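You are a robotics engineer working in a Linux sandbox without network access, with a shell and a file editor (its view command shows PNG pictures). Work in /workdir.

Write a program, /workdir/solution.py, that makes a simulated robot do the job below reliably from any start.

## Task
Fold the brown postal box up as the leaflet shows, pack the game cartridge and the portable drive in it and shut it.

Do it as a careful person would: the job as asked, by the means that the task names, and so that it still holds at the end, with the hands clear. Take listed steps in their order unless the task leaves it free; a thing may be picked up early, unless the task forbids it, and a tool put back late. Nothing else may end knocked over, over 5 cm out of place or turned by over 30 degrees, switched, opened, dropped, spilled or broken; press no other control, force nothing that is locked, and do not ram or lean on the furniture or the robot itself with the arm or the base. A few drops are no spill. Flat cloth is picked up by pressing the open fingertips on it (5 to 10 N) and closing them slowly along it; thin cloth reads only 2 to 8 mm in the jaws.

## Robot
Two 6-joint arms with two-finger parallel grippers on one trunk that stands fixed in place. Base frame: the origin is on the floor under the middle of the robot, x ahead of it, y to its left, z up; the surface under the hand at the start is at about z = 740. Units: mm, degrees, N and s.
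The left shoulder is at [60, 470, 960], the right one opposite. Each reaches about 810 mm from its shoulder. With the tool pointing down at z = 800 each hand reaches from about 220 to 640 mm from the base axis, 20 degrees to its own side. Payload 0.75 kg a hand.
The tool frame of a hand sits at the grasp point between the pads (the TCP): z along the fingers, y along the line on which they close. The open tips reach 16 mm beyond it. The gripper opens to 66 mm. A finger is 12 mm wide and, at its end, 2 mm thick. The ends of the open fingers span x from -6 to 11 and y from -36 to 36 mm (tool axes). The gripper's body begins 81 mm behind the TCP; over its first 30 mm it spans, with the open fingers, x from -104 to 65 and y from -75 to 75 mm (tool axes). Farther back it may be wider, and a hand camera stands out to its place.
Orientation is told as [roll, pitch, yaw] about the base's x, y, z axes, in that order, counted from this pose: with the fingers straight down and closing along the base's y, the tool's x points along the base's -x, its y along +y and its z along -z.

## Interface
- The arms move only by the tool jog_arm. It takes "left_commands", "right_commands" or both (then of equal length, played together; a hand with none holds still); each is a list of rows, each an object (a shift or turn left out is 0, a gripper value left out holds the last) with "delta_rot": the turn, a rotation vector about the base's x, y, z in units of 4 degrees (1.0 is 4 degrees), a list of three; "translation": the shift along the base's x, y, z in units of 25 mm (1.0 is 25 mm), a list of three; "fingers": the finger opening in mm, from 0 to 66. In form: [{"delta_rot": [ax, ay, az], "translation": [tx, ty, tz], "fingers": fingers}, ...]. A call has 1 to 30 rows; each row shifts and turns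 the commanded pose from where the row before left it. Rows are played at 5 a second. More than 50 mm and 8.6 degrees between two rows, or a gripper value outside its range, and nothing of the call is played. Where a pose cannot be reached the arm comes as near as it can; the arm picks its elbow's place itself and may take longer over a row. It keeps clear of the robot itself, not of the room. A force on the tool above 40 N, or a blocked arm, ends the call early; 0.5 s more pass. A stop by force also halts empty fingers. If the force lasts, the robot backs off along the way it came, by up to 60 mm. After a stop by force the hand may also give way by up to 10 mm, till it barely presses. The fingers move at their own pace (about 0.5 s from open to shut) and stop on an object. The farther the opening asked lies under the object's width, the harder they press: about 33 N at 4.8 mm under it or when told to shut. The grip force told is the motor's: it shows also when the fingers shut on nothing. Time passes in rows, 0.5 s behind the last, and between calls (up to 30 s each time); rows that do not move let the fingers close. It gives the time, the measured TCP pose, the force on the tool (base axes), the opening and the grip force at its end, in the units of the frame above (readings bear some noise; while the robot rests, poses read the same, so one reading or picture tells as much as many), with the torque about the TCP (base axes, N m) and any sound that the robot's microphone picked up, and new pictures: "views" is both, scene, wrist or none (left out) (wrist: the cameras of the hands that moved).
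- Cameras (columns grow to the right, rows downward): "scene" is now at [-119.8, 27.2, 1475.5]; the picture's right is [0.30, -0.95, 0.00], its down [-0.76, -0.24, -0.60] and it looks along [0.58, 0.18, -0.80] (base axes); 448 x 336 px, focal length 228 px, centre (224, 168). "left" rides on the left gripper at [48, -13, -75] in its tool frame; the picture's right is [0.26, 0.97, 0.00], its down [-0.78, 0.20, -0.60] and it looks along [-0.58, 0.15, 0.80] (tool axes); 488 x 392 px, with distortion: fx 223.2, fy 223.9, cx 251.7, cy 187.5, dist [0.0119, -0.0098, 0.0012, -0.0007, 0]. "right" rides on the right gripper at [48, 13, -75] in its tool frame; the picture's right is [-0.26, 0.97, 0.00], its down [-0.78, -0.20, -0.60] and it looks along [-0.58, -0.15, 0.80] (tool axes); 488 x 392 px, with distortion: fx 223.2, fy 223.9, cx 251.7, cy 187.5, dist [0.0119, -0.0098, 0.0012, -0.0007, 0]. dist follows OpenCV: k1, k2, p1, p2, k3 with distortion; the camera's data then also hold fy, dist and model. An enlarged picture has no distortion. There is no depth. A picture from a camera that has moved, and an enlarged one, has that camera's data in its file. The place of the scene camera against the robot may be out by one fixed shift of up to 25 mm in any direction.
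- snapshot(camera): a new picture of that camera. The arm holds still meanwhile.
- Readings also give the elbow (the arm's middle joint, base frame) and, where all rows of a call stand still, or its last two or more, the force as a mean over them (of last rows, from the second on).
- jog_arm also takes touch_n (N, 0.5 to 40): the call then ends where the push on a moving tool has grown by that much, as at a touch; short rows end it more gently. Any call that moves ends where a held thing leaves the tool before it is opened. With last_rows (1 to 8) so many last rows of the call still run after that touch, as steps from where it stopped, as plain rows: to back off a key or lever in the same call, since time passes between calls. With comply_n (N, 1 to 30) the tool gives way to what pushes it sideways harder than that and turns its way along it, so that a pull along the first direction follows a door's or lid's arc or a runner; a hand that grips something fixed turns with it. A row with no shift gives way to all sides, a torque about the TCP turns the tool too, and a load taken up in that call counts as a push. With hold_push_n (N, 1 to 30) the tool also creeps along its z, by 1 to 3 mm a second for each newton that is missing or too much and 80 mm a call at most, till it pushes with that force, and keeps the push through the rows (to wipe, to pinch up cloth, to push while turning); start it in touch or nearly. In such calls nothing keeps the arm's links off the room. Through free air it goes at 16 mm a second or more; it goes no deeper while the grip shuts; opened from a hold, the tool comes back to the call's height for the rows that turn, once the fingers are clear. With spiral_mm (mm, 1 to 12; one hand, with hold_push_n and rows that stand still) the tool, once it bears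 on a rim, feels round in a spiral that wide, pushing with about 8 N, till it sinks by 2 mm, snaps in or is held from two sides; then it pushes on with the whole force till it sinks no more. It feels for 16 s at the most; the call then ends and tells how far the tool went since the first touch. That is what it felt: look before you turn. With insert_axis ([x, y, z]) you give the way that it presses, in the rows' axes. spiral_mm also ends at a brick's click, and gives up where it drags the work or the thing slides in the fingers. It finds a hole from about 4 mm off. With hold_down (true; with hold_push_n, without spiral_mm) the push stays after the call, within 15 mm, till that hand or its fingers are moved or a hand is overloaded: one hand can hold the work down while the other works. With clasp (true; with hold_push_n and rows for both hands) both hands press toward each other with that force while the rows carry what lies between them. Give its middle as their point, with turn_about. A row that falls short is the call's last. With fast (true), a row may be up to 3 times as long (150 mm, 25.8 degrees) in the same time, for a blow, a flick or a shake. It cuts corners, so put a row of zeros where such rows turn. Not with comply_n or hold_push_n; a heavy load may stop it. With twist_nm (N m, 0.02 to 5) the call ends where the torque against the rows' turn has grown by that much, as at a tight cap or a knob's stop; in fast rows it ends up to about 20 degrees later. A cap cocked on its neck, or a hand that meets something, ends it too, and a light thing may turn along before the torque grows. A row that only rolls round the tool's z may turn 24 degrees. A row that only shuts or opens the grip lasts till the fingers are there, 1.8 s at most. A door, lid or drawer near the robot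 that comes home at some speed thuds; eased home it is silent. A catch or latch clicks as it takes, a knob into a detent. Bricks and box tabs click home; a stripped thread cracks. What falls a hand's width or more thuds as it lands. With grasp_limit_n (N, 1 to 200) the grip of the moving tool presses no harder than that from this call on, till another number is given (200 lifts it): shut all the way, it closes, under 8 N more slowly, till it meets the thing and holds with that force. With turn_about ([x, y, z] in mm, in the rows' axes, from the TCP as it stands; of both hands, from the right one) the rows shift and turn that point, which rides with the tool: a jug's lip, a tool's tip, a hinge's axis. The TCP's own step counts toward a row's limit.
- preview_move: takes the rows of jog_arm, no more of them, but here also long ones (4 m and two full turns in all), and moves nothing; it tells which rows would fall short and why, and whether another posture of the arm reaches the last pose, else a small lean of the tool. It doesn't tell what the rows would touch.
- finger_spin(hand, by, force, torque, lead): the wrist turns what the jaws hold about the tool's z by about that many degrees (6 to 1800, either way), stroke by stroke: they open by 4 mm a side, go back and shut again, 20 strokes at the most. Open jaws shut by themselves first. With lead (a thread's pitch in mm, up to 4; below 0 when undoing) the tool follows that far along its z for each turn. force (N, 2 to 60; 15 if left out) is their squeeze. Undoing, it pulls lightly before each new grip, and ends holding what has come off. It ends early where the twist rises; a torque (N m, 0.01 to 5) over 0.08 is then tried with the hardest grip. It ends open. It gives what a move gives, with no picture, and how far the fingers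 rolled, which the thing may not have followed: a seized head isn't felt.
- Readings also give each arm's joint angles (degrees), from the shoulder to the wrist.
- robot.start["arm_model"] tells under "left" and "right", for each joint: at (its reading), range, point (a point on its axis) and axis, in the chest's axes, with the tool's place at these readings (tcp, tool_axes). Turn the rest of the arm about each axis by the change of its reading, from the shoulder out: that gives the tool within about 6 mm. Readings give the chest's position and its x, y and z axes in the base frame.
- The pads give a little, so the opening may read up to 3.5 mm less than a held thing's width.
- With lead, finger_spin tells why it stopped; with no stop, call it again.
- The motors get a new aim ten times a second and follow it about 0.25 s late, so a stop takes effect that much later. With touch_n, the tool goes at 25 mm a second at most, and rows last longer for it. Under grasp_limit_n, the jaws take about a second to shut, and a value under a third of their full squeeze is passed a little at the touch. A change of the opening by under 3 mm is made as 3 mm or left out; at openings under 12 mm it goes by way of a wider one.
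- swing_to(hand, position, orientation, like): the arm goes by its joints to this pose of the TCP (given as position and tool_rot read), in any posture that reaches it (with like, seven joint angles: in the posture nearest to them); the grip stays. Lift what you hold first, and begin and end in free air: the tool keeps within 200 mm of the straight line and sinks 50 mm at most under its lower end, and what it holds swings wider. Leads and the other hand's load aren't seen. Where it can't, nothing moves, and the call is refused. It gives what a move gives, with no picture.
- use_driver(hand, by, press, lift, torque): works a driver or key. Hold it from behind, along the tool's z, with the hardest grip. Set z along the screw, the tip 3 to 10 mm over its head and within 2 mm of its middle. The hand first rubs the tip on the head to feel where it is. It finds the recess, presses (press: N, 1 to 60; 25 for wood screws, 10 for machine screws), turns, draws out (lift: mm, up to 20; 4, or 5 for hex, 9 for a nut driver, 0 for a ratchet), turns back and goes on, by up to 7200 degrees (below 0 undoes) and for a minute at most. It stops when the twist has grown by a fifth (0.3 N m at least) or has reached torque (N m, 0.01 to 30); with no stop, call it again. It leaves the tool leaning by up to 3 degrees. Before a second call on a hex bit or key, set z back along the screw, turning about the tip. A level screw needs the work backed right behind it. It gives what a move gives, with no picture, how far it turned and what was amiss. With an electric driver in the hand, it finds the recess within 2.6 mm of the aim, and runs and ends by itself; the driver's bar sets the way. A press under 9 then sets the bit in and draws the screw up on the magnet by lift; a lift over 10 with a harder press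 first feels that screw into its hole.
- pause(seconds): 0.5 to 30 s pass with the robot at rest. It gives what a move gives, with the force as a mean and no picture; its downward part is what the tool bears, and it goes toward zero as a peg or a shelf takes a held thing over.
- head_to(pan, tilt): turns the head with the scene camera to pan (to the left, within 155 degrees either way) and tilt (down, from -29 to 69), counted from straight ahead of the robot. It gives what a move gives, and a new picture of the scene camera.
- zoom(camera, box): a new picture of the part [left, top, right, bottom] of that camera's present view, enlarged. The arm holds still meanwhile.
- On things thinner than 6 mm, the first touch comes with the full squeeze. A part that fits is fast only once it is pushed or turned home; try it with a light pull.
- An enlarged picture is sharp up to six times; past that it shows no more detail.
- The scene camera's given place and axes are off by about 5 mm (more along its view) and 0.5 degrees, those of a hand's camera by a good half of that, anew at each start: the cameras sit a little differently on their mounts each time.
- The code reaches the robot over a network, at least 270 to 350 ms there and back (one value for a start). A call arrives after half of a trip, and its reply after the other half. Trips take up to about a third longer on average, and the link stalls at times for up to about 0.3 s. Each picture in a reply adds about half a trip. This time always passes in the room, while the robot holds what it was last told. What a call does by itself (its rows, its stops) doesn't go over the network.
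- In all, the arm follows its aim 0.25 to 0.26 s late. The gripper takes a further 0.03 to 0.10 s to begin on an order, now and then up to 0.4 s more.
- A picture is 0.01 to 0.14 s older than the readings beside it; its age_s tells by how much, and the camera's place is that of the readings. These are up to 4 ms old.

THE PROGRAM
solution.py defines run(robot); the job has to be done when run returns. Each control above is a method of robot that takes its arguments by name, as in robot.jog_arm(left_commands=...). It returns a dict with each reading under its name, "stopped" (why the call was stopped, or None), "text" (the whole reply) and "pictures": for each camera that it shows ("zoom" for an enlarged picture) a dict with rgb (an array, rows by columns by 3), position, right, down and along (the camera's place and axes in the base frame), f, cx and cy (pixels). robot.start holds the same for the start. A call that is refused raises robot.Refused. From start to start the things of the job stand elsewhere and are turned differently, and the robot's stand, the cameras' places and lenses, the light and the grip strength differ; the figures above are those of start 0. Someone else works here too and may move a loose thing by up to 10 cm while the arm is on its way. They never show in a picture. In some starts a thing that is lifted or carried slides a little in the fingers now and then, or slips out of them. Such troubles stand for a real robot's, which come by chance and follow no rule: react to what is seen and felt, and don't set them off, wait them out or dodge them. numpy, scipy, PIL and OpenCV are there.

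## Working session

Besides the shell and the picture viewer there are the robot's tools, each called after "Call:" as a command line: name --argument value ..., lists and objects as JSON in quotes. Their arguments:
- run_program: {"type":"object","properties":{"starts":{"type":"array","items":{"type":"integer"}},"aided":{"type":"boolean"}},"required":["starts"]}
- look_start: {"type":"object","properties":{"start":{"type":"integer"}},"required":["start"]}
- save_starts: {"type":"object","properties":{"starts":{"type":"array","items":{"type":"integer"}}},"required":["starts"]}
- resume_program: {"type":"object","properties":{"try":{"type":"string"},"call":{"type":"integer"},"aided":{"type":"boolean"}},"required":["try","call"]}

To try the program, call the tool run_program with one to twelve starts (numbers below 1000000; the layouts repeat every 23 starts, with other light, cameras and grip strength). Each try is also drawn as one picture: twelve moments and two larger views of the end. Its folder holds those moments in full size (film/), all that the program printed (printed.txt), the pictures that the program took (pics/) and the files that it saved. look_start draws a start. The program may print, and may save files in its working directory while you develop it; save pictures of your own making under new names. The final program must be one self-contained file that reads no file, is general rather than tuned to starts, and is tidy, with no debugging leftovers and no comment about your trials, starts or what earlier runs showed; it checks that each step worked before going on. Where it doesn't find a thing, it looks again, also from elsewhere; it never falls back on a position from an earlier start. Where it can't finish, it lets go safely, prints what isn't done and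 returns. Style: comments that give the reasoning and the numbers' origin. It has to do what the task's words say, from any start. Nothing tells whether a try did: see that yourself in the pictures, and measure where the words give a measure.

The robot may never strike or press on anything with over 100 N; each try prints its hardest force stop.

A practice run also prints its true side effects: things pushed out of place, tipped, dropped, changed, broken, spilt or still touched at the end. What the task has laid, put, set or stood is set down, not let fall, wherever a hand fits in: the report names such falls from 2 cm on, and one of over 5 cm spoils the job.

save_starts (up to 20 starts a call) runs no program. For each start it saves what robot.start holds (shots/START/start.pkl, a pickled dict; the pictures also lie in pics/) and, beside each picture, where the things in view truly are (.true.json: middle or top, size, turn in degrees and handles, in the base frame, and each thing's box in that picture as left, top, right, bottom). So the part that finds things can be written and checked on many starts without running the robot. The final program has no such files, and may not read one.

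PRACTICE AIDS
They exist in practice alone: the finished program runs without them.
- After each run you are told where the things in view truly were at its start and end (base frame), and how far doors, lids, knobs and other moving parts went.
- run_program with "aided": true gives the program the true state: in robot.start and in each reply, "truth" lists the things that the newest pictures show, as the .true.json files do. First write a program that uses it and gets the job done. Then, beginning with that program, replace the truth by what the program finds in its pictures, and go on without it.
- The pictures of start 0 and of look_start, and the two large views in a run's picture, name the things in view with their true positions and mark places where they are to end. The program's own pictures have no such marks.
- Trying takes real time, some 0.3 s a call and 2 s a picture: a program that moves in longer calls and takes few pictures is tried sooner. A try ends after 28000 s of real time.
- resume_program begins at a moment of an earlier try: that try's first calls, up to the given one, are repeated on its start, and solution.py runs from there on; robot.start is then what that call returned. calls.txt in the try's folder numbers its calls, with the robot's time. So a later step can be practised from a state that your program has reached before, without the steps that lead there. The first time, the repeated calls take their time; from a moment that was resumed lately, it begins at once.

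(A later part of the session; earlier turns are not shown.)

```bash
cd /workdir; cat dev/vis.py dev/kin.py dev/ctl.py dev/devtools.py dev/dbg.py build.py u.py
```

```text
import numpy as np, cv2
from scipy.spatial.transform import Rotation as Rot
from scipy.ndimage import gaussian_filter1d

TABLE=740.0
HALF_T=1.5
def mirror(pts): return [(-x,y) for x,y in reversed(pts)]
def symmetric(pts): return list(pts)+mirror(pts)
SIDE=[(86.5,-60.7),(134.6,-60.7),(134.6,60.7),(86.5,60.7)]
FRONT_EAR=[(89.7,-60.7),(89.7,-119.2),(122.6,-119.2),(132.6,-99.0),(132.6,-60.7)]
BACK_EAR=[(132.5,60.7),(132.5,97.0),(122.5,117.0),(89.1,117.0),(89.1,60.7)]
WING=[(82.1,117.8),(90.0,120.0),(97.9,125.4),(105.8,134.2),(113.7,146.4),(121.7,162.6),(121.7,208.4),(82.1,223.5)]
# name: parent, a point on the crease, its direction, outline (anticlockwise)
PANELS={
 'base':(None,(0,0),(1,0),symmetric([(86.5,-64),(86.5,64)])),
 'side-':('base',(-86.5,0),(0,1),mirror(SIDE)),
 'side+':('base',(86.5,0),(0,-1),SIDE),
 'front ear-':('side-',(0,-60.7),(-1,0),mirror(FRONT_EAR)),
 'front ear+':('side+',(0,-60.7),(-1,0),FRONT_EAR),
 'back ear-':('side-',(0,60.7),(1,0),mirror(BACK_EAR)),
 'back ear+':('side+',(0,60.7),(1,0),BACK_EAR),
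 'front':('base',(0,-64),(-1,0),symmetric([(87.7,-112.1),(87.7,-64)])),
 'top':('front',(0,-112.1),(-1,0),symmetric([(83.8,-119.1),(83.8,-112.1)])),
 'inner':('top',(0,-119.1),(-1,0),symmetric([(29.7,-163.4),(31.8,-166.3),(63.1,-166.3),(65.2,-163.4),(81.1,-163.4),(83.8,-119.1)])),
 'back':('base',(0,64),(1,0),symmetric([(86.3,64),(86.3,112.1)])),
 'lid':('back',(0,112.1),(1,0),symmetric([(82.1,112.1),(82.1,230.2)])),
 'wing-':('lid',(-82.1,0),(0,1),mirror(WING)),
 'wing+':('lid',(82.1,0),(0,-1),WING),
 'flap':('lid',(0,230.2),(1,0),symmetric([(77.2,230.2),(65.3,269.4)])),
}
SLOT=[(29.4,-57.9),(29.4,-54.0),(65.4,-54.0),(65.4,-57.9)]
NAMES=list(PANELS); IDX={n:i for i,n in enumerate(NAMES)}
PARENT=[IDX.get(PANELS[n][0],-1) for n in NAMES]
PIVOT=np.array([(*PANELS[n][1],0) for n in NAMES],float)
AXIS=np.array([(*PANELS[n][2],0) for n in NAMES],float)
def _moved_by():
    m=np.zeros((len(NAMES),len(NAMES)),bool)
    for k in range(1,len(NAMES)):
        m[k]=m[PARENT[k]]; m[k,k]=True
    return m
MOVED_BY=_moved_by()
RES=4; X0,Y0=-150,-180
def _raster():
    lab=np.full((470*RES,300*RES),255,np.uint8)
    def fill(poly,v): cv2.fillPoly(lab,[np.round((np.array(poly)-(X0,Y0))*RES*8-4).astype(np.int32)],v,shift=3)
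    for k,n in enumerate(NAMES): fill(PANELS[n][3],k)
    fill(SLOT,255); fill(mirror(SLOT),255)
    return lab
LABEL=_raster()
GAP=[cv2.distanceTransform((LABEL!=k).astype(np.uint8),cv2.DIST_L2,3)[::2,::2]/RES for k in range(len(NAMES))]
def lookup(img,xy,res):
    i=((xy[...,1]-Y0)*res).astype(int).clip(0,img.shape[0]-1); j=((xy[...,0]-X0)*res).astype(int).clip(0,img.shape[1]-1)
    return img[i,j]
def _samples(step=3.0):
    out=[]
    polys=[(k,PANELS[n][3]) for k,n in enumerate(NAMES)]+[(0,SLOT),(0,mirror(SLOT))]
    e=0
    for k,poly in polys:
        for a,b in zip(poly,poly[1:]+poly[:1]):
            a,b=np.array(a,float),np.array(b,float); L=np.linalg.norm(b-a); t=(b-a)/L; n=np.array([t[1],-t[0]])
            cnt=max(1,int(round(L/step)))
            for s in (np.arange(cnt)+.5)/cnt:
                p=a+s*(b-a); nb=lookup(LABEL,p+0.7*n,RES)
                out.append((k,-1 if nb==255 else nb,*p,0,*t,0,*n,0,e))
            e+=1
    o=np.array(out,float)
    return o[:,0].astype(int),o[:,1].astype(int),o[:,2:5],o[:,5:8],o[:,8:11],o[:,11].astype(int)
S_PANEL,S_NEXT,S_POINT,S_TANGENT,S_OUT,S_EDGE=_samples()

def rotv(v): return Rot.from_rotvec(v,degrees=True).as_matrix()
def unit(v): return np.asarray(v,float)/np.linalg.norm(v,axis=-1,keepdims=True)

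class Box:
    def __init__(s,x,y,yaw):
        s.p=np.array([x,y,TABLE+HALF_T]); s.R=rotv([0,0,yaw]); s.q=np.zeros(len(NAMES))
    def copy(s):
        b=Box(0,0,0); b.p,b.R,b.q=s.p.copy(),s.R.copy(),s.q.copy(); return b
    def __getitem__(s,n): return s.q[IDX[n]]
    def __setitem__(s,n,v): s.q[IDX[n]]=v
    @property
    def yaw(s): return np.degrees(np.arctan2(s.R[1,0],s.R[0,0]))
    def frames(s):
        Rs=np.empty((len(NAMES),3,3)); ps=np.empty((len(NAMES),3)); Rs[0],ps[0]=s.R,s.p
        turns=rotv(AXIS*s.q[:,None])
        for k in range(1,len(NAMES)):
            j=PARENT[k]; Rs[k]=Rs[j]@turns[k]; ps[k]=ps[j]+(Rs[j]-Rs[k])@PIVOT[k]
        return Rs,ps
    def at(s,name,pt):
        Rs,ps=s.frames(); k=IDX[name]; return np.asarray(pt,float)@Rs[k].T+ps[k]

class View:
    def __init__(s,pic):
        s.rgb=np.asarray(pic['rgb'],np.float32); s.p=np.array(pic['position'],float)
        u,_,vt=np.linalg.svd(np.c_[pic['right'],pic['down'],pic['along']]); s.R=u@vt
        s.f=np.array([pic['f'],pic.get('fy',pic['f'])]); s.c=np.array([pic['cx'],pic['cy']]); s.dist=np.array(pic.get('dist',np.zeros(5)),float)
        s.size=np.array(s.rgb.shape[1::-1]); s.hidden=np.zeros(s.rgb.shape[:2],np.uint8)
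        s.grey=s.rgb.mean(-1)
        r,b=s.rgb[...,0],s.rgb[...,2]; ratio=(r+1)/(b+1); plain=(s.grey>70)&(ratio<1.25)&(ratio>0.8)
        s.cast=np.median(ratio[plain]) if plain.sum()>500 else 1.0
        s.brown=r-s.cast*b
    def depth(s,P): return (P-s.p)@s.R[:,2]
    def project(s,P):
        d=(np.asarray(P,float)-s.p)@s.R; z=np.maximum(d[...,2],1e-3); x,y=(d[...,0]/z).clip(-50,50),(d[...,1]/z).clip(-50,50)
        k1,k2,p1,p2,_=s.dist; r2=np.minimum(x*x+y*y,2.5); g=1+k1*r2+k2*r2*r2
        return np.stack([x*g+2*p1*x*y+p2*(r2+2*x*x),y*g+p1*(r2+2*y*y)+2*p2*x*y],-1)*s.f+s.c
    def rays(s,uv):
        K=np.array([[s.f[0],0,s.c[0]],[0,s.f[1],s.c[1]],[0,0,1]])
        xy=cv2.undistortPoints(np.asarray(uv,float).reshape(-1,1,2),K,s.dist)[:,0]
        return np.c_[xy,np.ones(len(xy))]@s.R.T
    def on_plane(s,uv,z):
        d=s.rays(uv); return s.p+d*((z-s.p[2])/d[:,2])[:,None]
    def sample(s,img,uv,mode=cv2.INTER_LINEAR):
        uv=(np.asarray(uv)-0.5).astype(np.float32)
        if uv.ndim==2: return cv2.remap(img,uv[:,None,0],uv[:,None,1],mode,borderMode=cv2.BORDER_REPLICATE)[:,0]
        return cv2.remap(img,uv[...,0],uv[...,1],mode,borderMode=cv2.BORDER_REPLICATE)
    def open_at(s,uv,rim=2):
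        inside=((uv>rim)&(uv<s.size-rim)).all(-1)
        return inside&(s.sample(s.hidden,uv.clip(0,s.size),cv2.INTER_NEAREST)==0)
    def hide(s,pts,grow=3):
        pts=pts[s.depth(pts)>3]
        if len(pts)<3: return
        hull=cv2.convexHull(s.project(pts).clip(-4000,4000).astype(np.int32))
        cv2.fillConvexPoly(s.hidden,hull,1); cv2.polylines(s.hidden,[hull],True,1,2*grow+1)
    def gradient(s,P,n):
        """How far an image point moves along n for a shift of P."""
        d=(P-s.p)@s.R; z=d[:,2]; m=n*s.f
        return np.c_[m[:,0]/z,m[:,1]/z,-(m[:,0]*d[:,0]+m[:,1]*d[:,1])/z**2]@s.R.T

def finger_points(side,opening):
    rows=[(16,-1.5,8,0,2.8),(-20,-14,16.2,3.1,15.5),(-38,-20,22,4.7,22),(-52,-28,31,6,26),(-64,-26,29,7,26),(-85,-18,22,7,26)]
    return np.array([(x,side*(opening/2+y),z) for z,x0,x1,y0,y1 in rows for x in (x0,x1) for y in (y0,y1)],float)
def hide_fingers(view,p,R,opening,grow=3):
    for side in (-1,1):
        f=finger_points(side,opening)@R.T+p
        view.hide(f[:12],grow); view.hide(f[8:],grow+6)

def cast(view,Rs,ps,P,own):
    """For rays through P: is another panel in front of it, is one behind it."""
    front=np.zeros(len(P),bool); behind=np.zeros(len(P),bool); L=np.linalg.norm(P-view.p,axis=1)
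    for k in range(len(NAMES)):
        o=Rs[k].T@(view.p-ps[k]); d=(P-view.p)@Rs[k]; dz=np.where(abs(d[:,2])<1e-6,1e-6,d[:,2])
        for z in (HALF_T,-HALF_T):
            t=((z-o[2])/dz).clip(-1,20); gap=lookup(GAP[k],o[:2]+t[:,None]*d[:,:2],RES/2)
            hit=(gap<0.5)&(t>0)&(own!=k)
            front|=hit&((t-1)*L<-2.0); behind|=hit&((t-1)*L>=-2.0)&(z*o[2]>0)
    return front,behind

def edges(view,box,use=None):
    Rs,ps=box.frames(); R=Rs[S_PANEL]
    eye=np.einsum('kji,kj->ki',Rs,view.p-ps); face=np.sign(eye[:,2]); sf=face[S_PANEL]
    local=S_POINT+np.outer(sf*HALF_T,[0,0,1])
    sight=unit(eye[S_PANEL]-local)
    crease=S_NEXT>=0; turned=crease&(face[S_NEXT]!=sf)
    # at a crease the outline is the rounded back of the fold
    T=S_TANGENT; side=unit(np.cross(T,sight)+1e-9); side*=np.sign((side*S_OUT).sum(1))[:,None]
    local=np.where(turned[:,None],S_POINT+HALF_T*side,local)
    P=np.einsum('nij,nj->ni',R,local)+ps[S_PANEL]; Tw=np.einsum('nij,nj->ni',R,T); Ow=np.einsum('nij,nj->ni',R,side)
    uv=view.project(P); ok=(view.depth(P)>15)&(abs(sight[:,2])>0.1)&(~crease|turned&(sf<0))
    if use is not None: ok&=use[S_PANEL]
    ok&=view.open_at(uv)
    i=np.flatnonzero(ok)
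    front,behind=cast(view,Rs,ps,P[i]+1.0*Ow[i],S_PANEL[i])
    front|=cast(view,Rs,ps,P[i]-1.5*Ow[i],S_PANEL[i])[0]
    i,behind=i[~front],behind[~front]
    t=view.project(P[i]+0.5*Tw[i])-uv[i]; n=unit(np.c_[t[:,1],-t[:,0]]+1e-9)
    n*=np.sign(((view.project(P[i]+0.5*Ow[i])-uv[i])*n).sum(1))[:,None]
    cut_seen=((sight[i]*S_OUT[i]).sum(1)>0.15)&~crease[i]
    return dict(i=i,local=local[i],P=P[i],uv=uv[i],n=n,faint=behind&~cut_seen,weight=(np.linalg.norm(t,axis=1)*6/4).clip(0.1,1))

def find_edges(view,e,radius,keep=3):
    s=np.arange(-radius-3,radius+3.1,0.5); X=e['uv'][:,None]+s[None,:,None]*e['n'][:,None]
    c=view.sample(view.brown,X); g=view.sample(view.grey,X)
    inner=np.roll(gaussian_filter1d(c,3,axis=1),5,axis=1); inner_g=np.roll(gaussian_filter1d(g,3,axis=1),5,axis=1)
    is_card=(inner/(inner_g+5)-0.12).clip(0,0.1)*10
    fall=-gaussian_filter1d(c,2,axis=1,order=1)*5/(np.maximum(inner,0)+6)
    step=abs(gaussian_filter1d(g,2,axis=1,order=1))*5/(inner_g+15)*3
    score=np.where(e['faint'][:,None],step,fall)*is_card
    a,b,d=score[:,:-2],score[:,1:-1],score[:,2:]
    peak=(b>a)&(b>=d)&(b>0.2)&(abs(s[1:-1])<=radius)&view.open_at(X[:,1:-1])
    where=s[1:-1]+0.25*(a-d)/np.minimum(a-2*b+d,-1e-6)
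    value=np.where(peak,np.minimum(b,0.6)/0.6,0)
    best=np.argsort(-value*(1-0.5*abs(where)/radius),axis=1)[:,:keep]
    return np.take_along_axis(where,best,1),np.take_along_axis(value,best,1)

def jacobian(view,box,e,frames):
    Rs,ps=frames; k=S_PANEL[e['i']]; P=np.einsum('nij,nj->ni',Rs[k],e['local'])+ps[k]
    g=view.gradient(P,e['n']); rad=np.pi/180
    axes=np.einsum('kij,kj->ki',Rs,AXIS); pivots=np.einsum('kij,kj->ki',Rs,PIVOT)+ps
    Jq=(np.cross(axes[None],P[:,None]-pivots[None])*g[:,None]).sum(-1)*MOVED_BY[k]*rad
    Jbox=np.c_[g,np.cross(P-box.p,g)*rad]
    Jcam=-np.c_[g,np.cross(P-view.anchor,g)*rad]
    return P,np.c_[Jbox,Jq],Jcam

def fit(views,box,box_sd,q_sd,cam_sd,radii=(20,10,5,3),use=None):
    """views share one camera correction (shift, turn about views[0].anchor)."""
    box=box.copy(); nq=len(NAMES); sd=np.r_[box_sd,q_sd,cam_sd].clip(1e-3,None); x=np.zeros(len(sd)); H=np.diag(1/sd**2)
    for radius in radii:
        found=[]
        for v in views:
            e=edges(v,box,use)
            if len(e['i']): found.append((v,e,*find_edges(v,e,radius)))
        if not found: return box,dict(n=0,good=0,share=0,sd=sd,x=x,found=[])
        for width in radius*np.array([0.7,0.55,0.42,0.33,0.25,0.2]):
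            H=np.diag(1/sd**2); g=-x/sd**2; frames=box.frames(); res=[]
            for v,e,where,value in found:
                P,Jb,Jc=jacobian(v,box,e,frames); J=np.c_[Jb,Jc]
                r=where-((v.project(P)-e['uv'])*e['n']).sum(1)[:,None]
                like=value/(1+(r/width)**2)**2; tot=like.sum(1)
                rr=(like*r).sum(1)/(tot+1e-9); w=np.minimum(tot,1)*e['weight']/(2.5*width)**2
                H+=J.T@(J*w[:,None]); g+=J.T@(w*rr); res.append(((abs(r)<1.5)&(value>0)).any(1))
            dx=np.linalg.solve(H,g); x+=dx
            box.p+=dx[:3]; box.R=rotv(dx[3:6])@box.R; box.q+=dx[6:6+nq]
            turn=rotv(dx[-3:])
            for v in views:
                v.p=v.anchor+dx[-6:-3]+turn@(v.p-v.anchor); v.R=turn@v.R; v.anchor=v.anchor+dx[-6:-3]
    good=np.concatenate(res); clear=np.concatenate([~f[1]['faint'] for f in found]); panel=np.concatenate([S_PANEL[f[1]['i']] for f in found])
    return box,dict(n=len(good),good=good.sum(),share=good[clear].mean() if clear.any() else 0,sd=np.sqrt(np.diag(np.linalg.inv(H))),x=x,found=found,
                    per_panel=(np.bincount(panel,good,nq),np.bincount(panel,minlength=nq)))

MOUNT_AT=np.array([48.2,12.77,-74.5])
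def nominal_mount(hand):
    sg=-1 if hand=='left' else 1
    along=unit([-0.5768,-0.1527*sg,0.8025]); right=np.array([-0.2558*sg,0.9667,0]); right=unit(right-along*(right@along))
    return MOUNT_AT*[1,sg,1],np.c_[right,np.cross(along,right),along]
def calibrate_mount(hand,pic,opening):
    v=View(pic); v.p,v.R=nominal_mount(hand); P=[];T=[];I=[]
    for side in (-1,1):
        at=lambda x,y,z:np.array([x,side*(opening/2+y),z])
        near,far,outer=at(8,-0.12,16),at(-1.53,-0.12,16),at(8,2.7,16)
        for a,b,ts in ((near,far,np.linspace(.2,.8,7)),(far,at(-23.89,5.73,-50),np.linspace(.04,.85,24)),(outer,at(16.17,15.51,-20),np.linspace(.04,.8,20))):
            P+=[a+t*(b-a) for t in ts]; T+=[unit(b-a)]*len(ts); I+=[at(2,8,-5)]*len(ts)
    P,T,I=np.array(P),np.array(T),np.array(I); sd=np.array([2.5,2.5,2.5,.3,.3,.3]); x=np.zeros(6)
    for radius in (22,14,8,4,2.5,2):
        uv=v.project(P); t=v.project(P+T)-uv; n=unit(np.c_[t[:,1],-t[:,0]]); n*=np.sign(((uv-v.project(I))*n).sum(1))[:,None]
        s=np.arange(-radius-3,radius+3.1,0.5); prof=v.sample(v.grey,uv[:,None]+s[None,:,None]*n[:,None])
        d=gaussian_filter1d(prof,1.6,axis=1,order=1)*(abs(s)<=radius+0.5); k=d.argmax(1).clip(1,len(s)-2); i=np.arange(len(k))
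        a,b,c=d[i,k-1],d[i,k],d[i,k+1]; off=s[k]+0.25*(a-c)/np.minimum(a-2*b+c,-1e-6); ok=(b>3)&(abs(off)<radius)
        for _ in range(5):
            r=off-((v.project(P)-uv)*n).sum(1); g=v.gradient(P,n); J=-np.c_[g,np.cross(P-v.p,g)*np.pi/180]
            w=ok/(1+(r/max(0.5,radius/4))**2)/0.25
            dx=np.linalg.solve(J.T@(J*w[:,None])+np.diag(1/sd**2),J.T@(w*r)-x/sd**2); x+=dx; v.p=v.p+dx[:3]; v.R=rotv(dx[3:])@v.R
    return v.p,v.R,(ok&(abs(r)<0.7)).mean(),x
DOWN=np.diag([-1.,1.,-1.])
def from_rpy(rpy): return Rot.from_euler('xyz',rpy,degrees=True).as_matrix()@DOWN
def turn_between(A,B): return Rot.from_matrix(B@A.T).as_rotvec(degrees=True)
SHOULDER={'left':np.array([60,470,960.]),'right':np.array([60,-470,960.])}
FLANGE=np.array([[0,0,1],[0,1,0],[-1,0,0.]])
UPPER=np.hypot(60,300); FORE=300.; HAND=199.7
def _rx(a): c,s=np.cos(np.radians(a)),np.sin(np.radians(a)); return np.array([[1,0,0],[0,c,-s],[0,s,c]])
def _ry(a): c,s=np.cos(np.radians(a)),np.sin(np.radians(a)); return np.array([[c,0,s],[0,1,0],[-s,0,c]])
def _rz(a): c,s=np.cos(np.radians(a)),np.sin(np.radians(a)); return np.array([[c,-s,0],[s,c,0],[0,0,1]])
def joints_of(reply,hand):
    q=np.delete(np.array(reply[hand+'_joint angles'],float),2)
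    if hand=='left': q[[0,3,5]]*=-1
    return q
def forward(hand,q):
    p=SHOULDER[hand].copy(); R=_rz(q[0]); A=[R[:,2]]; P=[p]
    for turn,ax,a,d in ((_ry,1,q[1],[60,0,300]),(_ry,1,q[2]-90,[200,0,0]),(_rx,0,q[3],[100,0,0]),(_ry,1,q[4],[104.7,0,0]),(_rx,0,q[5],[95,0,0])):
        A.append(R[:,ax]); P.append(p); R=R@turn(a); p=p+R@d
    return p,R@FLANGE,np.array(A),np.array(P)
def arm_jacobian(hand,q):
< truncated lines 262-322 >
...s.name,q+s.offset); F=np.asarray(force,float)
        return (J[:3].T@F*180/np.pi+J[3:].T@np.cross(at-s.pose_at(q)[0],F))/1000/STIFFNESS
    def false_force(s,a,b):
        qa,qb=s.path([a,b]); J=arm_jacobian(s.name,qa)*np.r_[[180/np.pi/1000]*3,1,1,1][:,None]
        return -np.linalg.solve(J.T,FRICTION*STIFFNESS*np.sign(qb-qa))[:3]
    def rows(s,qs,grips,springs):
        rows=[]; prev=s.q
        for q,g,spring in zip(qs,grips,springs):
            if rows or spring is not None and s.pressing: step=(q-(prev if rows else s.goal))/0.1
            else: step=np.sign(q-prev)*np.maximum(abs(q-prev)-0.06,0)/0.08
            s.sense=np.clip(s.sense+step,-1,1); prev=q; s.pressing=spring is not None and abs(spring).max()>0.3
            p,R,_,_=forward(s.name,q+s.bias+FRICTION*s.sense*(0.7 if s.pressing else 1)+(0 if spring is None else spring))
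            d,w=p-s.cmd[0],turn_between(s.cmd[1],R); k=min(1,49/(np.linalg.norm(d)+1e-9),8.5/(np.linalg.norm(w)+1e-9)); d,w=d*k,w*k
            s.cmd=(s.cmd[0]+d,rotv(w)@s.cmd[1]); row={'translation':(d/25).tolist(),'delta_rot':(w/4).tolist()}
            if g is not None: row['fingers']=s.grip=float(np.clip(g,0,66))
            rows.append(row)
        s.goal=prev
        return rows
    def learn(s,gain=0.5):
        s.bias=np.clip(s.bias+gain*np.clip(s.goal-s.q,-1,1),-2.5,2.5)
class Rig:
    def __init__(s,robot):
        s.robot=robot; s.heard=[]; s.calls=0; s.hands={n:Hand(n,robot.start) for n in('left','right')}; s.left,s.right=s.hands['left'],s.hands['right']; s.last=robot.start
    def call(s,name,**k):
        r=getattr(s.robot,name)(**k); s.calls+=1
        if r.get('heard'): s.heard.append(str(r['heard']))
        if 'left_position' in r:
            for h in s.hands.values(): h.read(r)
            s.last=r
        return r
    def clicks(s): return ' '.join(s.heard).count('click')
    def play(s,hand,qs,grips=None,learn=True,springs=None,carrying=False,**k):
        springs=springs or [None]*len(qs)
        grips=[None]*len(qs) if grips is None else list(grips); i=0
        while i<len(qs):
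            part=slice(i,i+30); final=i+30>=len(qs)
            r=s.call('jog_arm',**{hand.name+'_commands':hand.rows(qs[part],grips[part],springs[part])},**{a:b for a,b in k.items() if final or a!='views'})
            trouble=r['stopped'] or next((f'{a}: {b}' for a,b in r.items() if 'out of reach' in a),None)
            if trouble:
                hand.cmd=hand.told; hand.sense[:]=0; hand.pressing=False; row=re.search(r'row (\d+)',trouble)
                if carrying or 'left the tool' not in trouble or not row: raise Halted(trouble)
                log('   slipped on',row[1]); i+=max(int(row[1])-1,1)
            else:
                i+=30
                if learn: hand.learn()
        return r
    def follow(s,hand,poses,grips=None,**k):
        qs=[]; springs=[]; q=hand.q
        for p,R,*push in poses:
            q=hand.joints_for(p,R,q); qs.append(q); springs.append(hand.spring(q,*push) if push else None)
        return s.play(hand,qs,grips,springs=springs,**k)
    def line(s,hand,p,R=None,grip=None,step=25,turn=6,**k):
        a=hand.pose; b=(np.asarray(p,float),a[1] if R is None else R)
        n=int(max(np.linalg.norm(b[0]-a[0])/step,np.linalg.norm(turn_between(a[1],b[1]))/turn))+1
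        return s.follow(hand,[blend(a,b,(i+1)/n) for i in range(n)],[grip]*n,**k)
    def swing(s,hand,p,R,grip=None,**k):
        q=hand.path([(np.asarray(p,float),R)])[0]
        if np.isnan(q).any(): raise Halted('pose out of reach')
        for n in range(1,120):
            qs=np.linspace(hand.q,q,n+1); P=[forward(hand.name,x)[:2] for x in qs]
            if all(np.linalg.norm(b[0]-a[0])<36 and np.linalg.norm(turn_between(a[1],b[1]))<7.2 for a,b in zip(P,P[1:])): break
        return s.play(hand,qs[1:],[grip]*n,**k)
    def sync(s,hand):
        p,R=hand.cmd; q=hand.q.copy()
        if hand.name=='left': q[[0,3,5]]*=-1
        s.call('swing_to',hand=hand.name,position=p.tolist(),orientation=Rot.from_matrix(R@DOWN.T).as_euler('xyz',degrees=True).tolist(),like=np.insert(q,2,0).tolist())
    def settle(s,hand,p,R,tol=1.0,tries=3):
        for _ in range(tries):
            if np.linalg.norm(hand.pose[0]-p)<tol: break
            s.follow(hand,[(p,R)])
    def wrist_view(s,hand,reply=None):
        reply=reply or s.call('snapshot',camera=hand.name)
        v=View(reply['pictures'][hand.name]); p,R=hand.pose
        v.p,v.R,v.anchor=p+R@hand.mount[0],R@hand.mount[1],p.copy(); hide_fingers(v,p,R,hand.opening)
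        return v
    def calibrate(s,hand,box,poses,free_box):
        seen=[]
        for p,R in poses:
            s.swing(hand,p,R,grip=66); r=s.call('snapshot',camera=hand.name)
            if not seen:
                *hand.mount,quality,_=calibrate_mount(hand.name,r['pictures'][hand.name],hand.opening)
            v=s.wrist_view(hand,r); first=not seen
            _,info=fit([v],box,np.zeros(6),np.zeros(len(NAMES)),[12,12,12,4,4,4] if first else [4,4,4,2,2,2],(45,30,18,10,5,3) if first else (20,10,5,3))
            seen.append((hand.q.copy(),v.anchor,v.R@hand.mount[1].T,np.hypot(info['sd'][-6:],[.4,.4,.4,.15,.15,.15])))
            x=np.r_[hand.offset,hand.shift]; prior=np.array([1,1,1,2.5,2.5,2.5,15,15,15.])
            for _ in range(3):
                H=np.diag(1/prior**2); g=-x/prior**2
                for q,p,R,sd in seen:
                    pf,Rf,_,_=forward(hand.name,q+x[:6]); J=np.c_[arm_jacobian(hand.name,q+x[:6]),np.eye(6)[:,:3]]/sd[:,None]
                    e=np.r_[p-pf-x[6:],turn_between(Rf,R)]/sd; H+=J.T@J; g+=J.T@e
                x=x+np.linalg.solve(H,g)
            hand.offset,hand.shift=x[:6],x[6:]
            hand.local[:]=0; log('cal',hand.name,info['n'],info['share'],x,e*sd)
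    def look(s,hand,box,box_sd=(2,2,1),q_sd=None,radii=(14,8,4,3),cam_sd=(1,1,1,.4,.4,.4),tag=''):
        v=s.wrist_view(hand); qs=np.zeros(len(NAMES))
        for n,sd in (q_sd or {}).items(): qs[IDX[n]]=sd
        new,info=fit([v],box,[box_sd[0],box_sd[1],0,0,0,box_sd[2]],qs,cam_sd,radii)
        hand.local+=info['x'][-6:]
        show(tag,v,new,info); s.info=info
        return new
import pickle,base64,zlib,time
np.set_printoptions(suppress=True,precision=1,linewidth=200)
LIMIT=1500; T0=time.time(); RIG=None; REC=[]; _LOG=open('log.txt','w')
def _fmt(a): return '%.2f'%a if isinstance(a,(float,np.floating)) else str(a)
def log(*a): print('[%d]'%(RIG.calls if RIG else 0),*[_fmt(x) for x in a],file=_LOG,flush=True)
def say(*a): log(*a); print('[%d]'%(RIG.calls if RIG else 0),*[_fmt(x) for x in a])
def angles(box): return ' '.join('%s=%.0f'%(n.replace(' ','_'),a) for n,a in zip(NAMES,box.q) if abs(a)>0.5)
def truth(r=None):
    r=r or RIG.lastpic; T=r.get('truth') or []
    if isinstance(T,dict): T=T.get('things',[])
    return ' '.join(('%s=%.1f'%(t['name'][17:].replace(' ','_'),t['now']) if 'now' in t else 'box=%s,%.0f,tilt%s'%([int(c) for c in t['centre']],t['yaw'],t.get('tilt'))) for t in T if t['name'].startswith('brown') and (abs(t.get('now',0))>0.6 or t['name']=='brown postal box'))
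def show(tag,v,box,info):
    cv2.imwrite('v%03d_%s.png'%(RIG.calls,tag),draw(v,box,1)[...,::-1])
    log('see',tag,info['n'],info['share'],box.p[:2],box.yaw,angles(box),'cam',info['x'][-6:],'| T',truth())
SEEN=set()
class Spy:
    def __init__(s,robot): s._r=robot; s.start=robot.start; s.Refused=robot.Refused
    def __getattr__(s,n):
        f=getattr(s._r,n)
        def g(**k):
            if time.time()-T0>LIMIT: raise SystemError('time guard')
            r=f(**k)
            if RIG and 'left_position' in r:
                REC.append((n,k,{a:b for a,b in r.items() if a not in('pictures','truth','text')},{h:RIG.hands[h].cmd for h in RIG.hands}))
            if r.get('pictures') and RIG: RIG.lastpic={'truth':r.get('truth')}
            for line in r.get('text','').splitlines():
                if not re.match(r'(left|right)_|chest|time:|head pan|stopped',line) and re.sub(r'[-0-9.]+','',line)[:50] not in SEEN:
                    log('TEXT',line[:250],[a for a in r if not re.match('left_|right_|chest',a)])
                    if not re.search('click|sound|hear|thud|crack|microph',line,re.I): SEEN.add(re.sub(r'[-0-9.]+','',line)[:50])
            return r
        return g
def checkpoint(name,**extra):
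    d={k:v for k,v in RIG.__dict__.items() if k not in('robot','last','info')}
    enc=lambda o:('H',o.__dict__) if isinstance(o,Hand) else ('B',o.__dict__) if isinstance(o,Box) else o
    d={k:enc(v) for k,v in d.items() if k!='hands'}
    pickle.dump((d,{k:enc(v) for k,v in extra.items()}),open('ck_%s.pkl'%name,'wb')); log('CHECKPOINT',name,RIG.calls)
def restore(rig,blob):
    d,extra=pickle.loads(zlib.decompress(base64.b64decode(blob)))
    def dec(o):
        if isinstance(o,tuple) and len(o)==2 and isinstance(o[0],str) and o[0] in 'HB' and isinstance(o[1],dict):
            x=object.__new__(Hand if o[0]=='H' else Box); x.__dict__.update(o[1]); return x
        return o
    rig.__dict__.update({k:dec(v) for k,v in d.items()}); rig.hands={'left':rig.left,'right':rig.right}
    return {k:dec(v) for k,v in extra.items()}
def rep(h,box,tag=''):
    p,R=h.pose; loc=lambda P:box.R.T@(P-[*box.p[:2],TABLE])
    log(tag,h.name,'tip-',loc(h.tip(-1)),'tip+',loc(h.tip(1)),'z',(box.R.T@R[:,2]).round(2).tolist(),'err',p-h.pose_at(h.goal)[0],'F',h.force,'g',h.opening,h.squeeze)
def spy(P,half=50,tag='',cam='right'):
    if getattr(RIG,'spyview',None) is None or RIG.spyview[0]!=cam:
        pic=RIG.call('snapshot',camera=cam)['pictures'][cam]; v=View(pic); RIG.spyview=(cam,v.p,v.R,v.f,v.c,v.size)
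    _,p,R,f,c,size=RIG.spyview; d=(np.array(P,float)-p)@R; u,w=np.clip(d[:2]/d[2]*f+c,[half,half*.8],size-[half,half*.8])
    r=RIG.call('zoom',camera=cam,box=[int(u-half),int(w-half*.8),int(u+half),int(w+half*.8)])
    im=r['pictures']['zoom']['rgb']; cv2.imwrite('z%03d_%s.png'%(RIG.calls,tag),(255*(np.array(im)/255)**0.7).astype(np.uint8)[::-1,::-1,::-1]); log('spy',tag,truth())
TN={'left side':'side-','right side':'side+','left front ear':'front ear-','right front ear':'front ear+','left back ear':'back ear-','right back ear':'back ear+','front wall':'front','wall top':'top','inner wall':'inner','back wall':'back','lid':'lid','left lid wing':'wing-','right lid wing':'wing+','lid flap':'flap'}
def true_box(box,cam='left'):
    if cam: RIG.call('snapshot',camera=cam)
    T=RIG.lastpic['truth']; T=T.get('things',[]) if isinstance(T,dict) else T; box=box.copy()
    for t in T:
        if t['name']=='brown postal box': box.p[:2]=t['centre'][:2]; box.R=rotv([0,0,t['yaw']])
        elif t['name'][17:] in TN and 'now' in t: box[TN[t['name'][17:]]]=t['now']
    return box
def see(rig,box,free,tag,sd=2,radii=(14,8,4,3)):
    hand=rig.left; r=rig.call('snapshot',camera='left'); t=true_box(box,None)
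    pickle.dump(dict(pic=r['pictures']['left'],hand=dict(hand.__dict__),prior=box.__dict__,true=t.__dict__,free=free),open('s%03d_%s.pkl'%(rig.calls,tag),'wb'))
    v=rig.wrist_view(hand,r); new,info=fit([v],t,[sd,sd,0,0,0,sd/3],np.zeros(len(NAMES)),(1,1,1,.4,.4,.4),radii)
    hand.local+=info['x'][-6:]; show(tag,v,new,info); return new
def brief(*names):
    T=RIG.lastpic['truth'] or []; T=T.get('things',[]) if isinstance(T,dict) else T; out=''
    for t in T:
        if t['name']=='brown postal box': out+='(%d,%d,%d,%d,t%d) '%(*t['centre'],t['yaw'],t['tilt'])
        elif 'now' in t and TN.get(t['name'][17:]) in names: out+='%s=%.1f '%(TN[t['name'][17:]],t['now'])
    return out
WATCH=[]
def tips(c,tag):
    L=RIG.left; p,R=L.pose; f=lambda v:'%.1f,%.1f'%tuple(v)
    log('  ',tag,'A',f(c.local(L.tip(-c.flip))),'B',f(c.local(L.tip(c.flip))),'ln %.1f'%np.degrees(np.arcsin(c.flip*R[2,1])),'F %.0f,%.0f'%(L.force@c.u,L.force[2]),'g %.1f %.1f'%(L.opening,L.squeeze),brief(c.name,*WATCH) if RIG.last.get('pictures') else '')
def truth(r=None):
    T=RIG.lastpic['truth'] or []; T=T.get('things',[]) if isinstance(T,dict) else T
    return brief(*[TN[t['name'][17:]] for t in T if 'now' in t and t['name'][17:] in TN and abs(t['now'])>2])
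def show(tag,v,box,info):
    cv2.imwrite('v%03d_%s.png'%(RIG.calls,tag),draw(v,box,1)[...,::-1])
    log('see',tag,info['n'],info['share'],box.p[:2],'%.1f'%box.yaw,'| T',truth())
def begin(robot):
    global RIG
    import signal
    def boom(*a): raise SystemError('wall clock guard')
    try: signal.signal(signal.SIGALRM,boom); signal.alarm(LIMIT)
    except Exception as e: print('no alarm',e)
    robot=Spy(robot); RIG=rig=Rig(robot); rig.lastpic={'truth':robot.start.get('truth')}
    if CK: return rig,restore(rig,CK)
    box=true_box(Box(0,0,0),None)
    rig.swing(rig.right,[350,-300,1050],DOWN); o=np.r_[box.p[:2]-[403,299],0]*0.7
    rig.calibrate(rig.left,box,[(np.array(p)+o,from_rpy(r)) for p,r in (([400,300,900],[0,0,0]),([360,330,860],[0,0,-90]),([330,300,820],[0,25,80]),([480,300,820],[20,-15,80]))],False)
    checkpoint('cal',box=box); return rig,dict(box=box)
def true_item(name,T=None):
    T=T or RIG.lastpic['truth']; T=T.get('things',[]) if isinstance(T,dict) else T
    return next(((*t['centre'][:2],t['yaw']) for t in T if t['name']==name),None)
def see_item(rig,name,item):
    r=rig.call('snapshot',camera='left'); t=true_item(name)
    pickle.dump(dict(pic=r['pictures']['left'],hand=dict(rig.left.__dict__),prior=item,true=t,name=name),open('i%03d.pkl'%rig.calls,'wb')); log('item',name,item,t)
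    return item if t is None else (t[0],t[1],item[2]+(t[2]-item[2]+90)%180-90)
def draw(v,box,sc=2,found=None):
    im=cv2.resize((255*(v.rgb/255)**0.75).astype(np.uint8),None,fx=sc,fy=sc,interpolation=cv2.INTER_CUBIC).copy()
    cs,_=cv2.findContours(cv2.resize(v.hidden,None,fx=sc,fy=sc,interpolation=cv2.INTER_NEAREST),cv2.RETR_LIST,cv2.CHAIN_APPROX_SIMPLE); cv2.drawContours(im,cs,-1,(90,90,160),1)
    e=edges(v,box)
    if len(e['i']):
        wh,val=find_edges(v,e,3); good=((abs(wh)<1.5)&(val>0)).any(1)
        for uv,g,f in zip(e['uv'],good,e['faint']):
            cv2.circle(im,tuple(np.round((uv*sc-.5)*8).astype(int)),10,((0,255,255) if f else (0,255,0)) if g else ((255,0,255) if f else (255,0,0)),-1,cv2.LINE_AA,3)
    return im
def tile(ims,cols,path):
    H=max(i.shape[0] for i in ims);W=max(i.shape[1] for i in ims); M=np.zeros((H*((len(ims)+cols-1)//cols),W*cols,3),np.uint8)
    for k,i in enumerate(ims): M[k//cols*H:k//cols*H+i.shape[0],k%cols*W:k%cols*W+i.shape[1]]=i
    cv2.imwrite(path,M[...,::-1])
import sys,base64,zlib
main=sys.argv[1]; src=''.join(open(f'dev/{f}.py').read()+'\n' for f in ('vis','kin','ctl','fold','dbg','devtools'))
ck=None
if len(sys.argv)>2:
    import pickle
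    raw=open(sys.argv[2],'rb').read(); ck=base64.b64encode(zlib.compress(raw)).decode(); print('resume at call',pickle.loads(raw)[0]['calls'])
open('solution.py','w').write(src+f'CK={ck!r}\n'+open(f'dev/{main}.py').read())
src=open('/workdir/solution.py').read().replace("open('log.txt','w')","open('/tmp/log.txt','w')"); exec(src)
import pickle
st=pickle.load(open('/workdir/shots/0/start.pkl','rb')); L=Hand('left',st)
```

```bash
cd /workdir; cat runs/072*/printed.txt | tail -20; cat runs/071*/printed.txt | tail -60
```

```text
[357] HALT stopped in row 3 (left hand): the arm was blocked; the commanded pose is now the measured one
[389] END (410,194,741,-4,t0) flap=91.5 top=88.9 lid=56.6 inner=90.3 wing-=92.5 front=89.4 side+=91.3 side-=91.4 back ear+=89.3 back ear-=89.2 back=50.0 
```

```bash
cd /workdir; cat dev/kin.py | tail -18; head -42 dev/ctl.py; sed -i 's/travel(rig,\*lid_grip(box,flip,-35),66,930); box=see(rig,box,{.back.:5},.lid.); boxes=way(box)/p,R=lid_grip(box,flip,-12); travel(rig,p+UP*35,R,66,930); box=see(rig,box,{"back":5},"lid"); boxes=way(box)/' dev/p6.py; grep -n "travel" dev/p6.py; python3 build.py p6 runs/067_start6/ck_packed.pkl; cat runs/072*/log.txt | tail
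```

```text
    p=SHOULDER[hand].copy(); R=_rz(q[0]); A=[R[:,2]]; P=[p]
    for turn,ax,a,d in ((_ry,1,q[1],[60,0,300]),(_ry,1,q[2]-90,[200,0,0]),(_rx,0,q[3],[100,0,0]),(_ry,1,q[4],[104.7,0,0]),(_rx,0,q[5],[95,0,0])):
        A.append(R[:,ax]); P.append(p); R=R@turn(a); p=p+R@d
    return p,R@FLANGE,np.array(A),np.array(P)
def arm_jacobian(hand,q):
    p,_,A,P=forward(hand,q); return np.r_[np.cross(A,p-P).T*np.pi/180,A.T]
def inverse(hand,p,R,near):
    w=p-HAND*R[:,2]-SHOULDER[hand]; r=np.hypot(w[0],w[1]); L=min(np.hypot(r,w[2]),UPPER+FORE-0.01)
    q0=np.degrees(np.arctan2(w[1],w[0]))
    lift=np.arctan2(w[2],r)+np.arccos((UPPER**2+L*L-FORE**2)/(2*UPPER*L))
    q1=np.degrees(np.arctan2(300,60)-lift)
    bend=np.degrees(np.arccos((L*L-UPPER**2-FORE**2)/(2*UPPER*FORE)))
    q2=bend+90-np.degrees(np.arctan2(300,60))
    M=(_rz(q0)@_ry(q1+q2-90)).T@R@FLANGE.T
    q4=np.degrees(np.arccos(np.clip(M[0,0],-1,1))); q3=np.degrees(np.arctan2(M[1,0],-M[2,0])); q5=np.degrees(np.arctan2(M[0,1],M[0,2]))
    options=[np.array([q0,q1,q2,q3,q4,q5]),np.array([q0,q1,q2,q3+180,-q4,q5+180])]
    options=[(q+180)%360-180 for q in options]
    return min(options,key=lambda q:abs(q-near)@[1,1,1,3,1,1])
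import re
FRICTION=np.array([0.25,0.55,0.42,0.1,0.1,0.15])
LOWER=np.array([-175,-104,2,-175,-105,-175.]); UPPER_END=np.array([175,70,178,175,126,175.]); UP=np.array([0,0,1.])
STIFFNESS=np.array([0.9,4.6,4.2,0.18,0.65,0.18])
TIP=np.array([3.2,0,16.])
BODY=np.array([(x,y,z) for x in (-104,65) for y in (-75,75) for z in (-81,-111)],float)
class Halted(Exception): pass
def tool_axes(point,close):
    z=unit(point); y=unit(np.asarray(close,float)-z*(z@close)); return np.c_[np.cross(y,z),y,z]
def tcp_for(tip,R,side=0,opening=0):
    return np.asarray(tip,float)-R@(TIP+[0,side*opening/2,0])
def blend(a,b,t):
    return a[0]+t*(b[0]-a[0]),rotv(t*turn_between(a[1],b[1]))@a[1]
class Hand:
    pressing=False
    def __init__(s,name,reply):
        s.name=name; s.offset=np.zeros(6); s.shift=np.zeros(3); s.local=np.zeros(6); s.mount=nominal_mount(name)
        s.read(reply); s.cmd=s.told; s.bias=np.array([0,-0.8,-0.3,0,0,0]); s.sense=np.zeros(6); s.goal=s.q.copy(); s.grip=66.
    def read(s,reply):
        s.told=np.array(reply[s.name+'_position'],float),from_rpy(reply[s.name+'_tool_rot'])
        s.q=joints_of(reply,s.name); q=inverse(s.name,*s.told,s.q)
        if abs(q-s.q).max()<0.6: s.q=(s.q+q)/2
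        s.opening=reply[s.name+'_gripper_width']; s.force=np.array(reply[s.name+'_ft_force']); s.squeeze=reply[s.name+'_gripper_force']
    def pose_at(s,q):
        p,R,_,_=forward(s.name,q+s.offset); return p+s.shift+s.local[:3],rotv(s.local[3:])@R
    @property
    def pose(s): return s.pose_at(s.q)
    def tip(s,side=0):
        p,R=s.pose; return p+R@(TIP+[0,side*s.opening/2,0])
    def joints_for(s,p,R,near=None):
        near=s.q if near is None else near
        return inverse(s.name,p-s.shift-s.local[:3],rotv(-s.local[3:])@R,near+s.offset)-s.offset
    def path(s,poses):
        qs=[]; q=np.array([0,20,100,0,60,0.])
        for i,(p,R,*_) in enumerate(poses):
            q=s.joints_for(p,R,q)
            if q[4]<0: q=(q*[1,1,1,1,-1,1]+[0,0,0,180,0,180]+180)%360-180
            if np.linalg.norm(s.pose_at(q)[0]-p)>0.5: q=q*np.nan
            qs.append(q)
        return np.array(qs)
    def ease(s,poses):
        qs=s.path(poses)
9:    p,R=lid_grip(box,flip,-12); travel(rig,p+UP*35,R,66,930); box=see(rig,box,{"back":5},"lid"); boxes=way(box)
30:    travel(rig,*lid_pose(box,flip,-15,50),40,930); box=see(rig,box,{'back':5,'lid':5,'flap':5},'behind'); boxes=way(box)
resume at call 353
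[353] lid 16.57 -1
[353] TEXT left joints allow a turn about the tool's z of: [100.0, -240.0] ['stopped', 'text', 'time', "left joints allow a turn about the tool's z of", 'head pan, tilt', 'truth', 'pictures']
[354] TEXT the left forearm leant on something, up to 10 N ['stopped', 'text', 'time', "left joints allow a turn about the tool's z of", 'the left forearm leant on something, up to 10 N', 'head pan, tilt', 'truth', 'pictures']
[356] TEXT stops so far: 1 ['stopped', 'text', 'time', "left joints allow a turn about the tool's z of", 'the left forearm leant on something, up to 18 N', 'head pan, tilt', 'stops so far', 'stopped in row 3 (left hand)', 'truth', 'pictures']
[357] HALT stopped in row 3 (left hand): the arm was blocked; the commanded pose is now the measured one
```

Call:
resume_program --try "runs/067_start6" --call 353 --aided true

```text
start 6: the program ran to its end; ended at 849 s after 43 calls; force stops 1, the hardest at 40 N; side effects: parcel lid is still touched; parcel flap is still touched; picture: runs/073_start6/film.png
truly, at the start (base frame, mm): brown postal box middle [483.0, 377.0, 741.0], turned -54.0 degrees; game cartridge middle [324.0, -25.0, 748.0], turned 44.0 degrees; brown postal box inside top [485.0, 378.0, 743.0], turned -54.0 degrees; portable drive middle [462.0, 58.0, 748.0], turned -158.0 degrees; left lock ring middle [439.0, -820.0, 774.0], turned -90.0 degrees; new stick module middle [439.0, -820.0, 775.0], turned -89.0 degrees; gamepad faceplate middle [445.0, -840.0, 776.0], turned -90.0 degrees; modular gamepad shell middle [428.0, -840.0, 761.0], turned -90.0 degrees; network plug middle [434.0, -291.0, 746.0], turned -90.0 degrees; brown postal box left front ear middle [346.0, 414.0, 741.0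], turned to -0.0 degrees (shut 90.0, open 0.0); right lock ring middle [439.0, -860.0, 774.0], turned -90.0 degrees; brown postal box left side middle [419.0, 466.0, 741.0], turned to -0.0 degrees (shut 90.0, open 0.0); right stick module middle [439.0, -860.0, 775.0], turned -91.0 degrees; brown postal box front wall middle [412.0, 325.0, 741.0], turned to -0.0 degrees (shut 90.0, open 0.0); brown postal box left back ear middle [490.0, 518.0, 741.0], turned to 0.0 degrees (shut 90.0, open 0.0); brown postal box wall top middle [389.0, 309.0, 741.0], turned to -0.0 degrees (shut 90.0, open 0.0)
truly, at the end (base frame, mm): brown postal box middle [423.0, 177.0, 741.0], turned -3.0 degrees; game cartridge middle [388.0, 178.0, 751.0], turned -91.0 degrees; brown postal box inside top [423.0, 179.0, 743.0], turned -3.0 degrees; portable drive middle [458.0, 179.0, 751.0], turned -94.0 degrees; brown postal box lid flap middle [424.0, 201.0, 874.0], turned to 108.1 degrees (shut 90.0, open 0.0); brown postal box lid middle [426.0, 241.0, 834.0], turned to 59.9 degrees (shut 90.0, open 0.0); brown postal box left lid wing middle [343.0, 228.0, 829.0], turned to 88.1 degrees (shut 90.0, open 0.0); brown postal box back wall middle [426.0, 254.0, 762.0], turned to 56.4 degrees (shut 90.0, open 0.0); brown postal box wall top middle [420.0, 116.0, 790.0], turned to 88.9 degrees (shut 90.0, open 0.0); brown postal box right side middle [510.0, 173.0, 766.0], turned to 89.1 degrees (shut 90.0, open 0.0); brown postal box left side middle [336.0, 181.0, 766.0], turned to 89.1 degrees (shut 90.0, open 0.0); brown postal box front wall middle [420.0, 113.0, 766.0], turned to 89.4 degrees (shut 90.0, open 0.0); network lead middle [312.0, -263.0, 743.0]; network plug middle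 [434.0, -291.0, 746.0], turned -90.0 degrees; network plug middle [434.0, -235.0, 746.0], turned -90.0 degrees; video plug middle [430.0, -102.0, 745.0], turned -90.0 degrees
truly, parts that move: brown postal box left front ear turns from 90 (shut) to 0 (open) degrees: -0 at the start, -0 to -0 on the way, -0 at the end; brown postal box left side turns from 90 (shut) to 0 (open) degrees: -0 at the start, -0 to 89.4 on the way, 89.1 at the end; brown postal box front wall turns from 90 (shut) to 0 (open) degrees: -0 at the start, -0 to 89.4 on the way, 89.4 at the end; brown postal box left back ear turns from 90 (shut) to 0 (open) degrees: 0 at the start, 0 to 108.7 on the way, 89 at the end; brown postal box wall top turns from 90 (shut) to 0 (open) degrees: -0 at the start, -0 to 88.9 on the way, 88.9 at the end; brown postal box right side turns from 90 (shut) to 0 (open) degrees: 89.5 at the start, 89.1 to 89.5 on the way, 89.1 at the end; brown postal box right front ear turns from 90 (shut) to 0 (open) degrees: 89.6 at the start, 89.6 to 89.6 on the way, 89.6 at the end; brown postal box inner wall turns from 90 (shut) to 0 (open) degrees: 90.2 at the start, 90.2 to 90.2 on the way, 90.2 at the end
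[396] HALT stopped in row 4 (left hand): the force on the tool passed its limit at 40 N (the readings are from after the stop); the commanded pose is now the measured one
```

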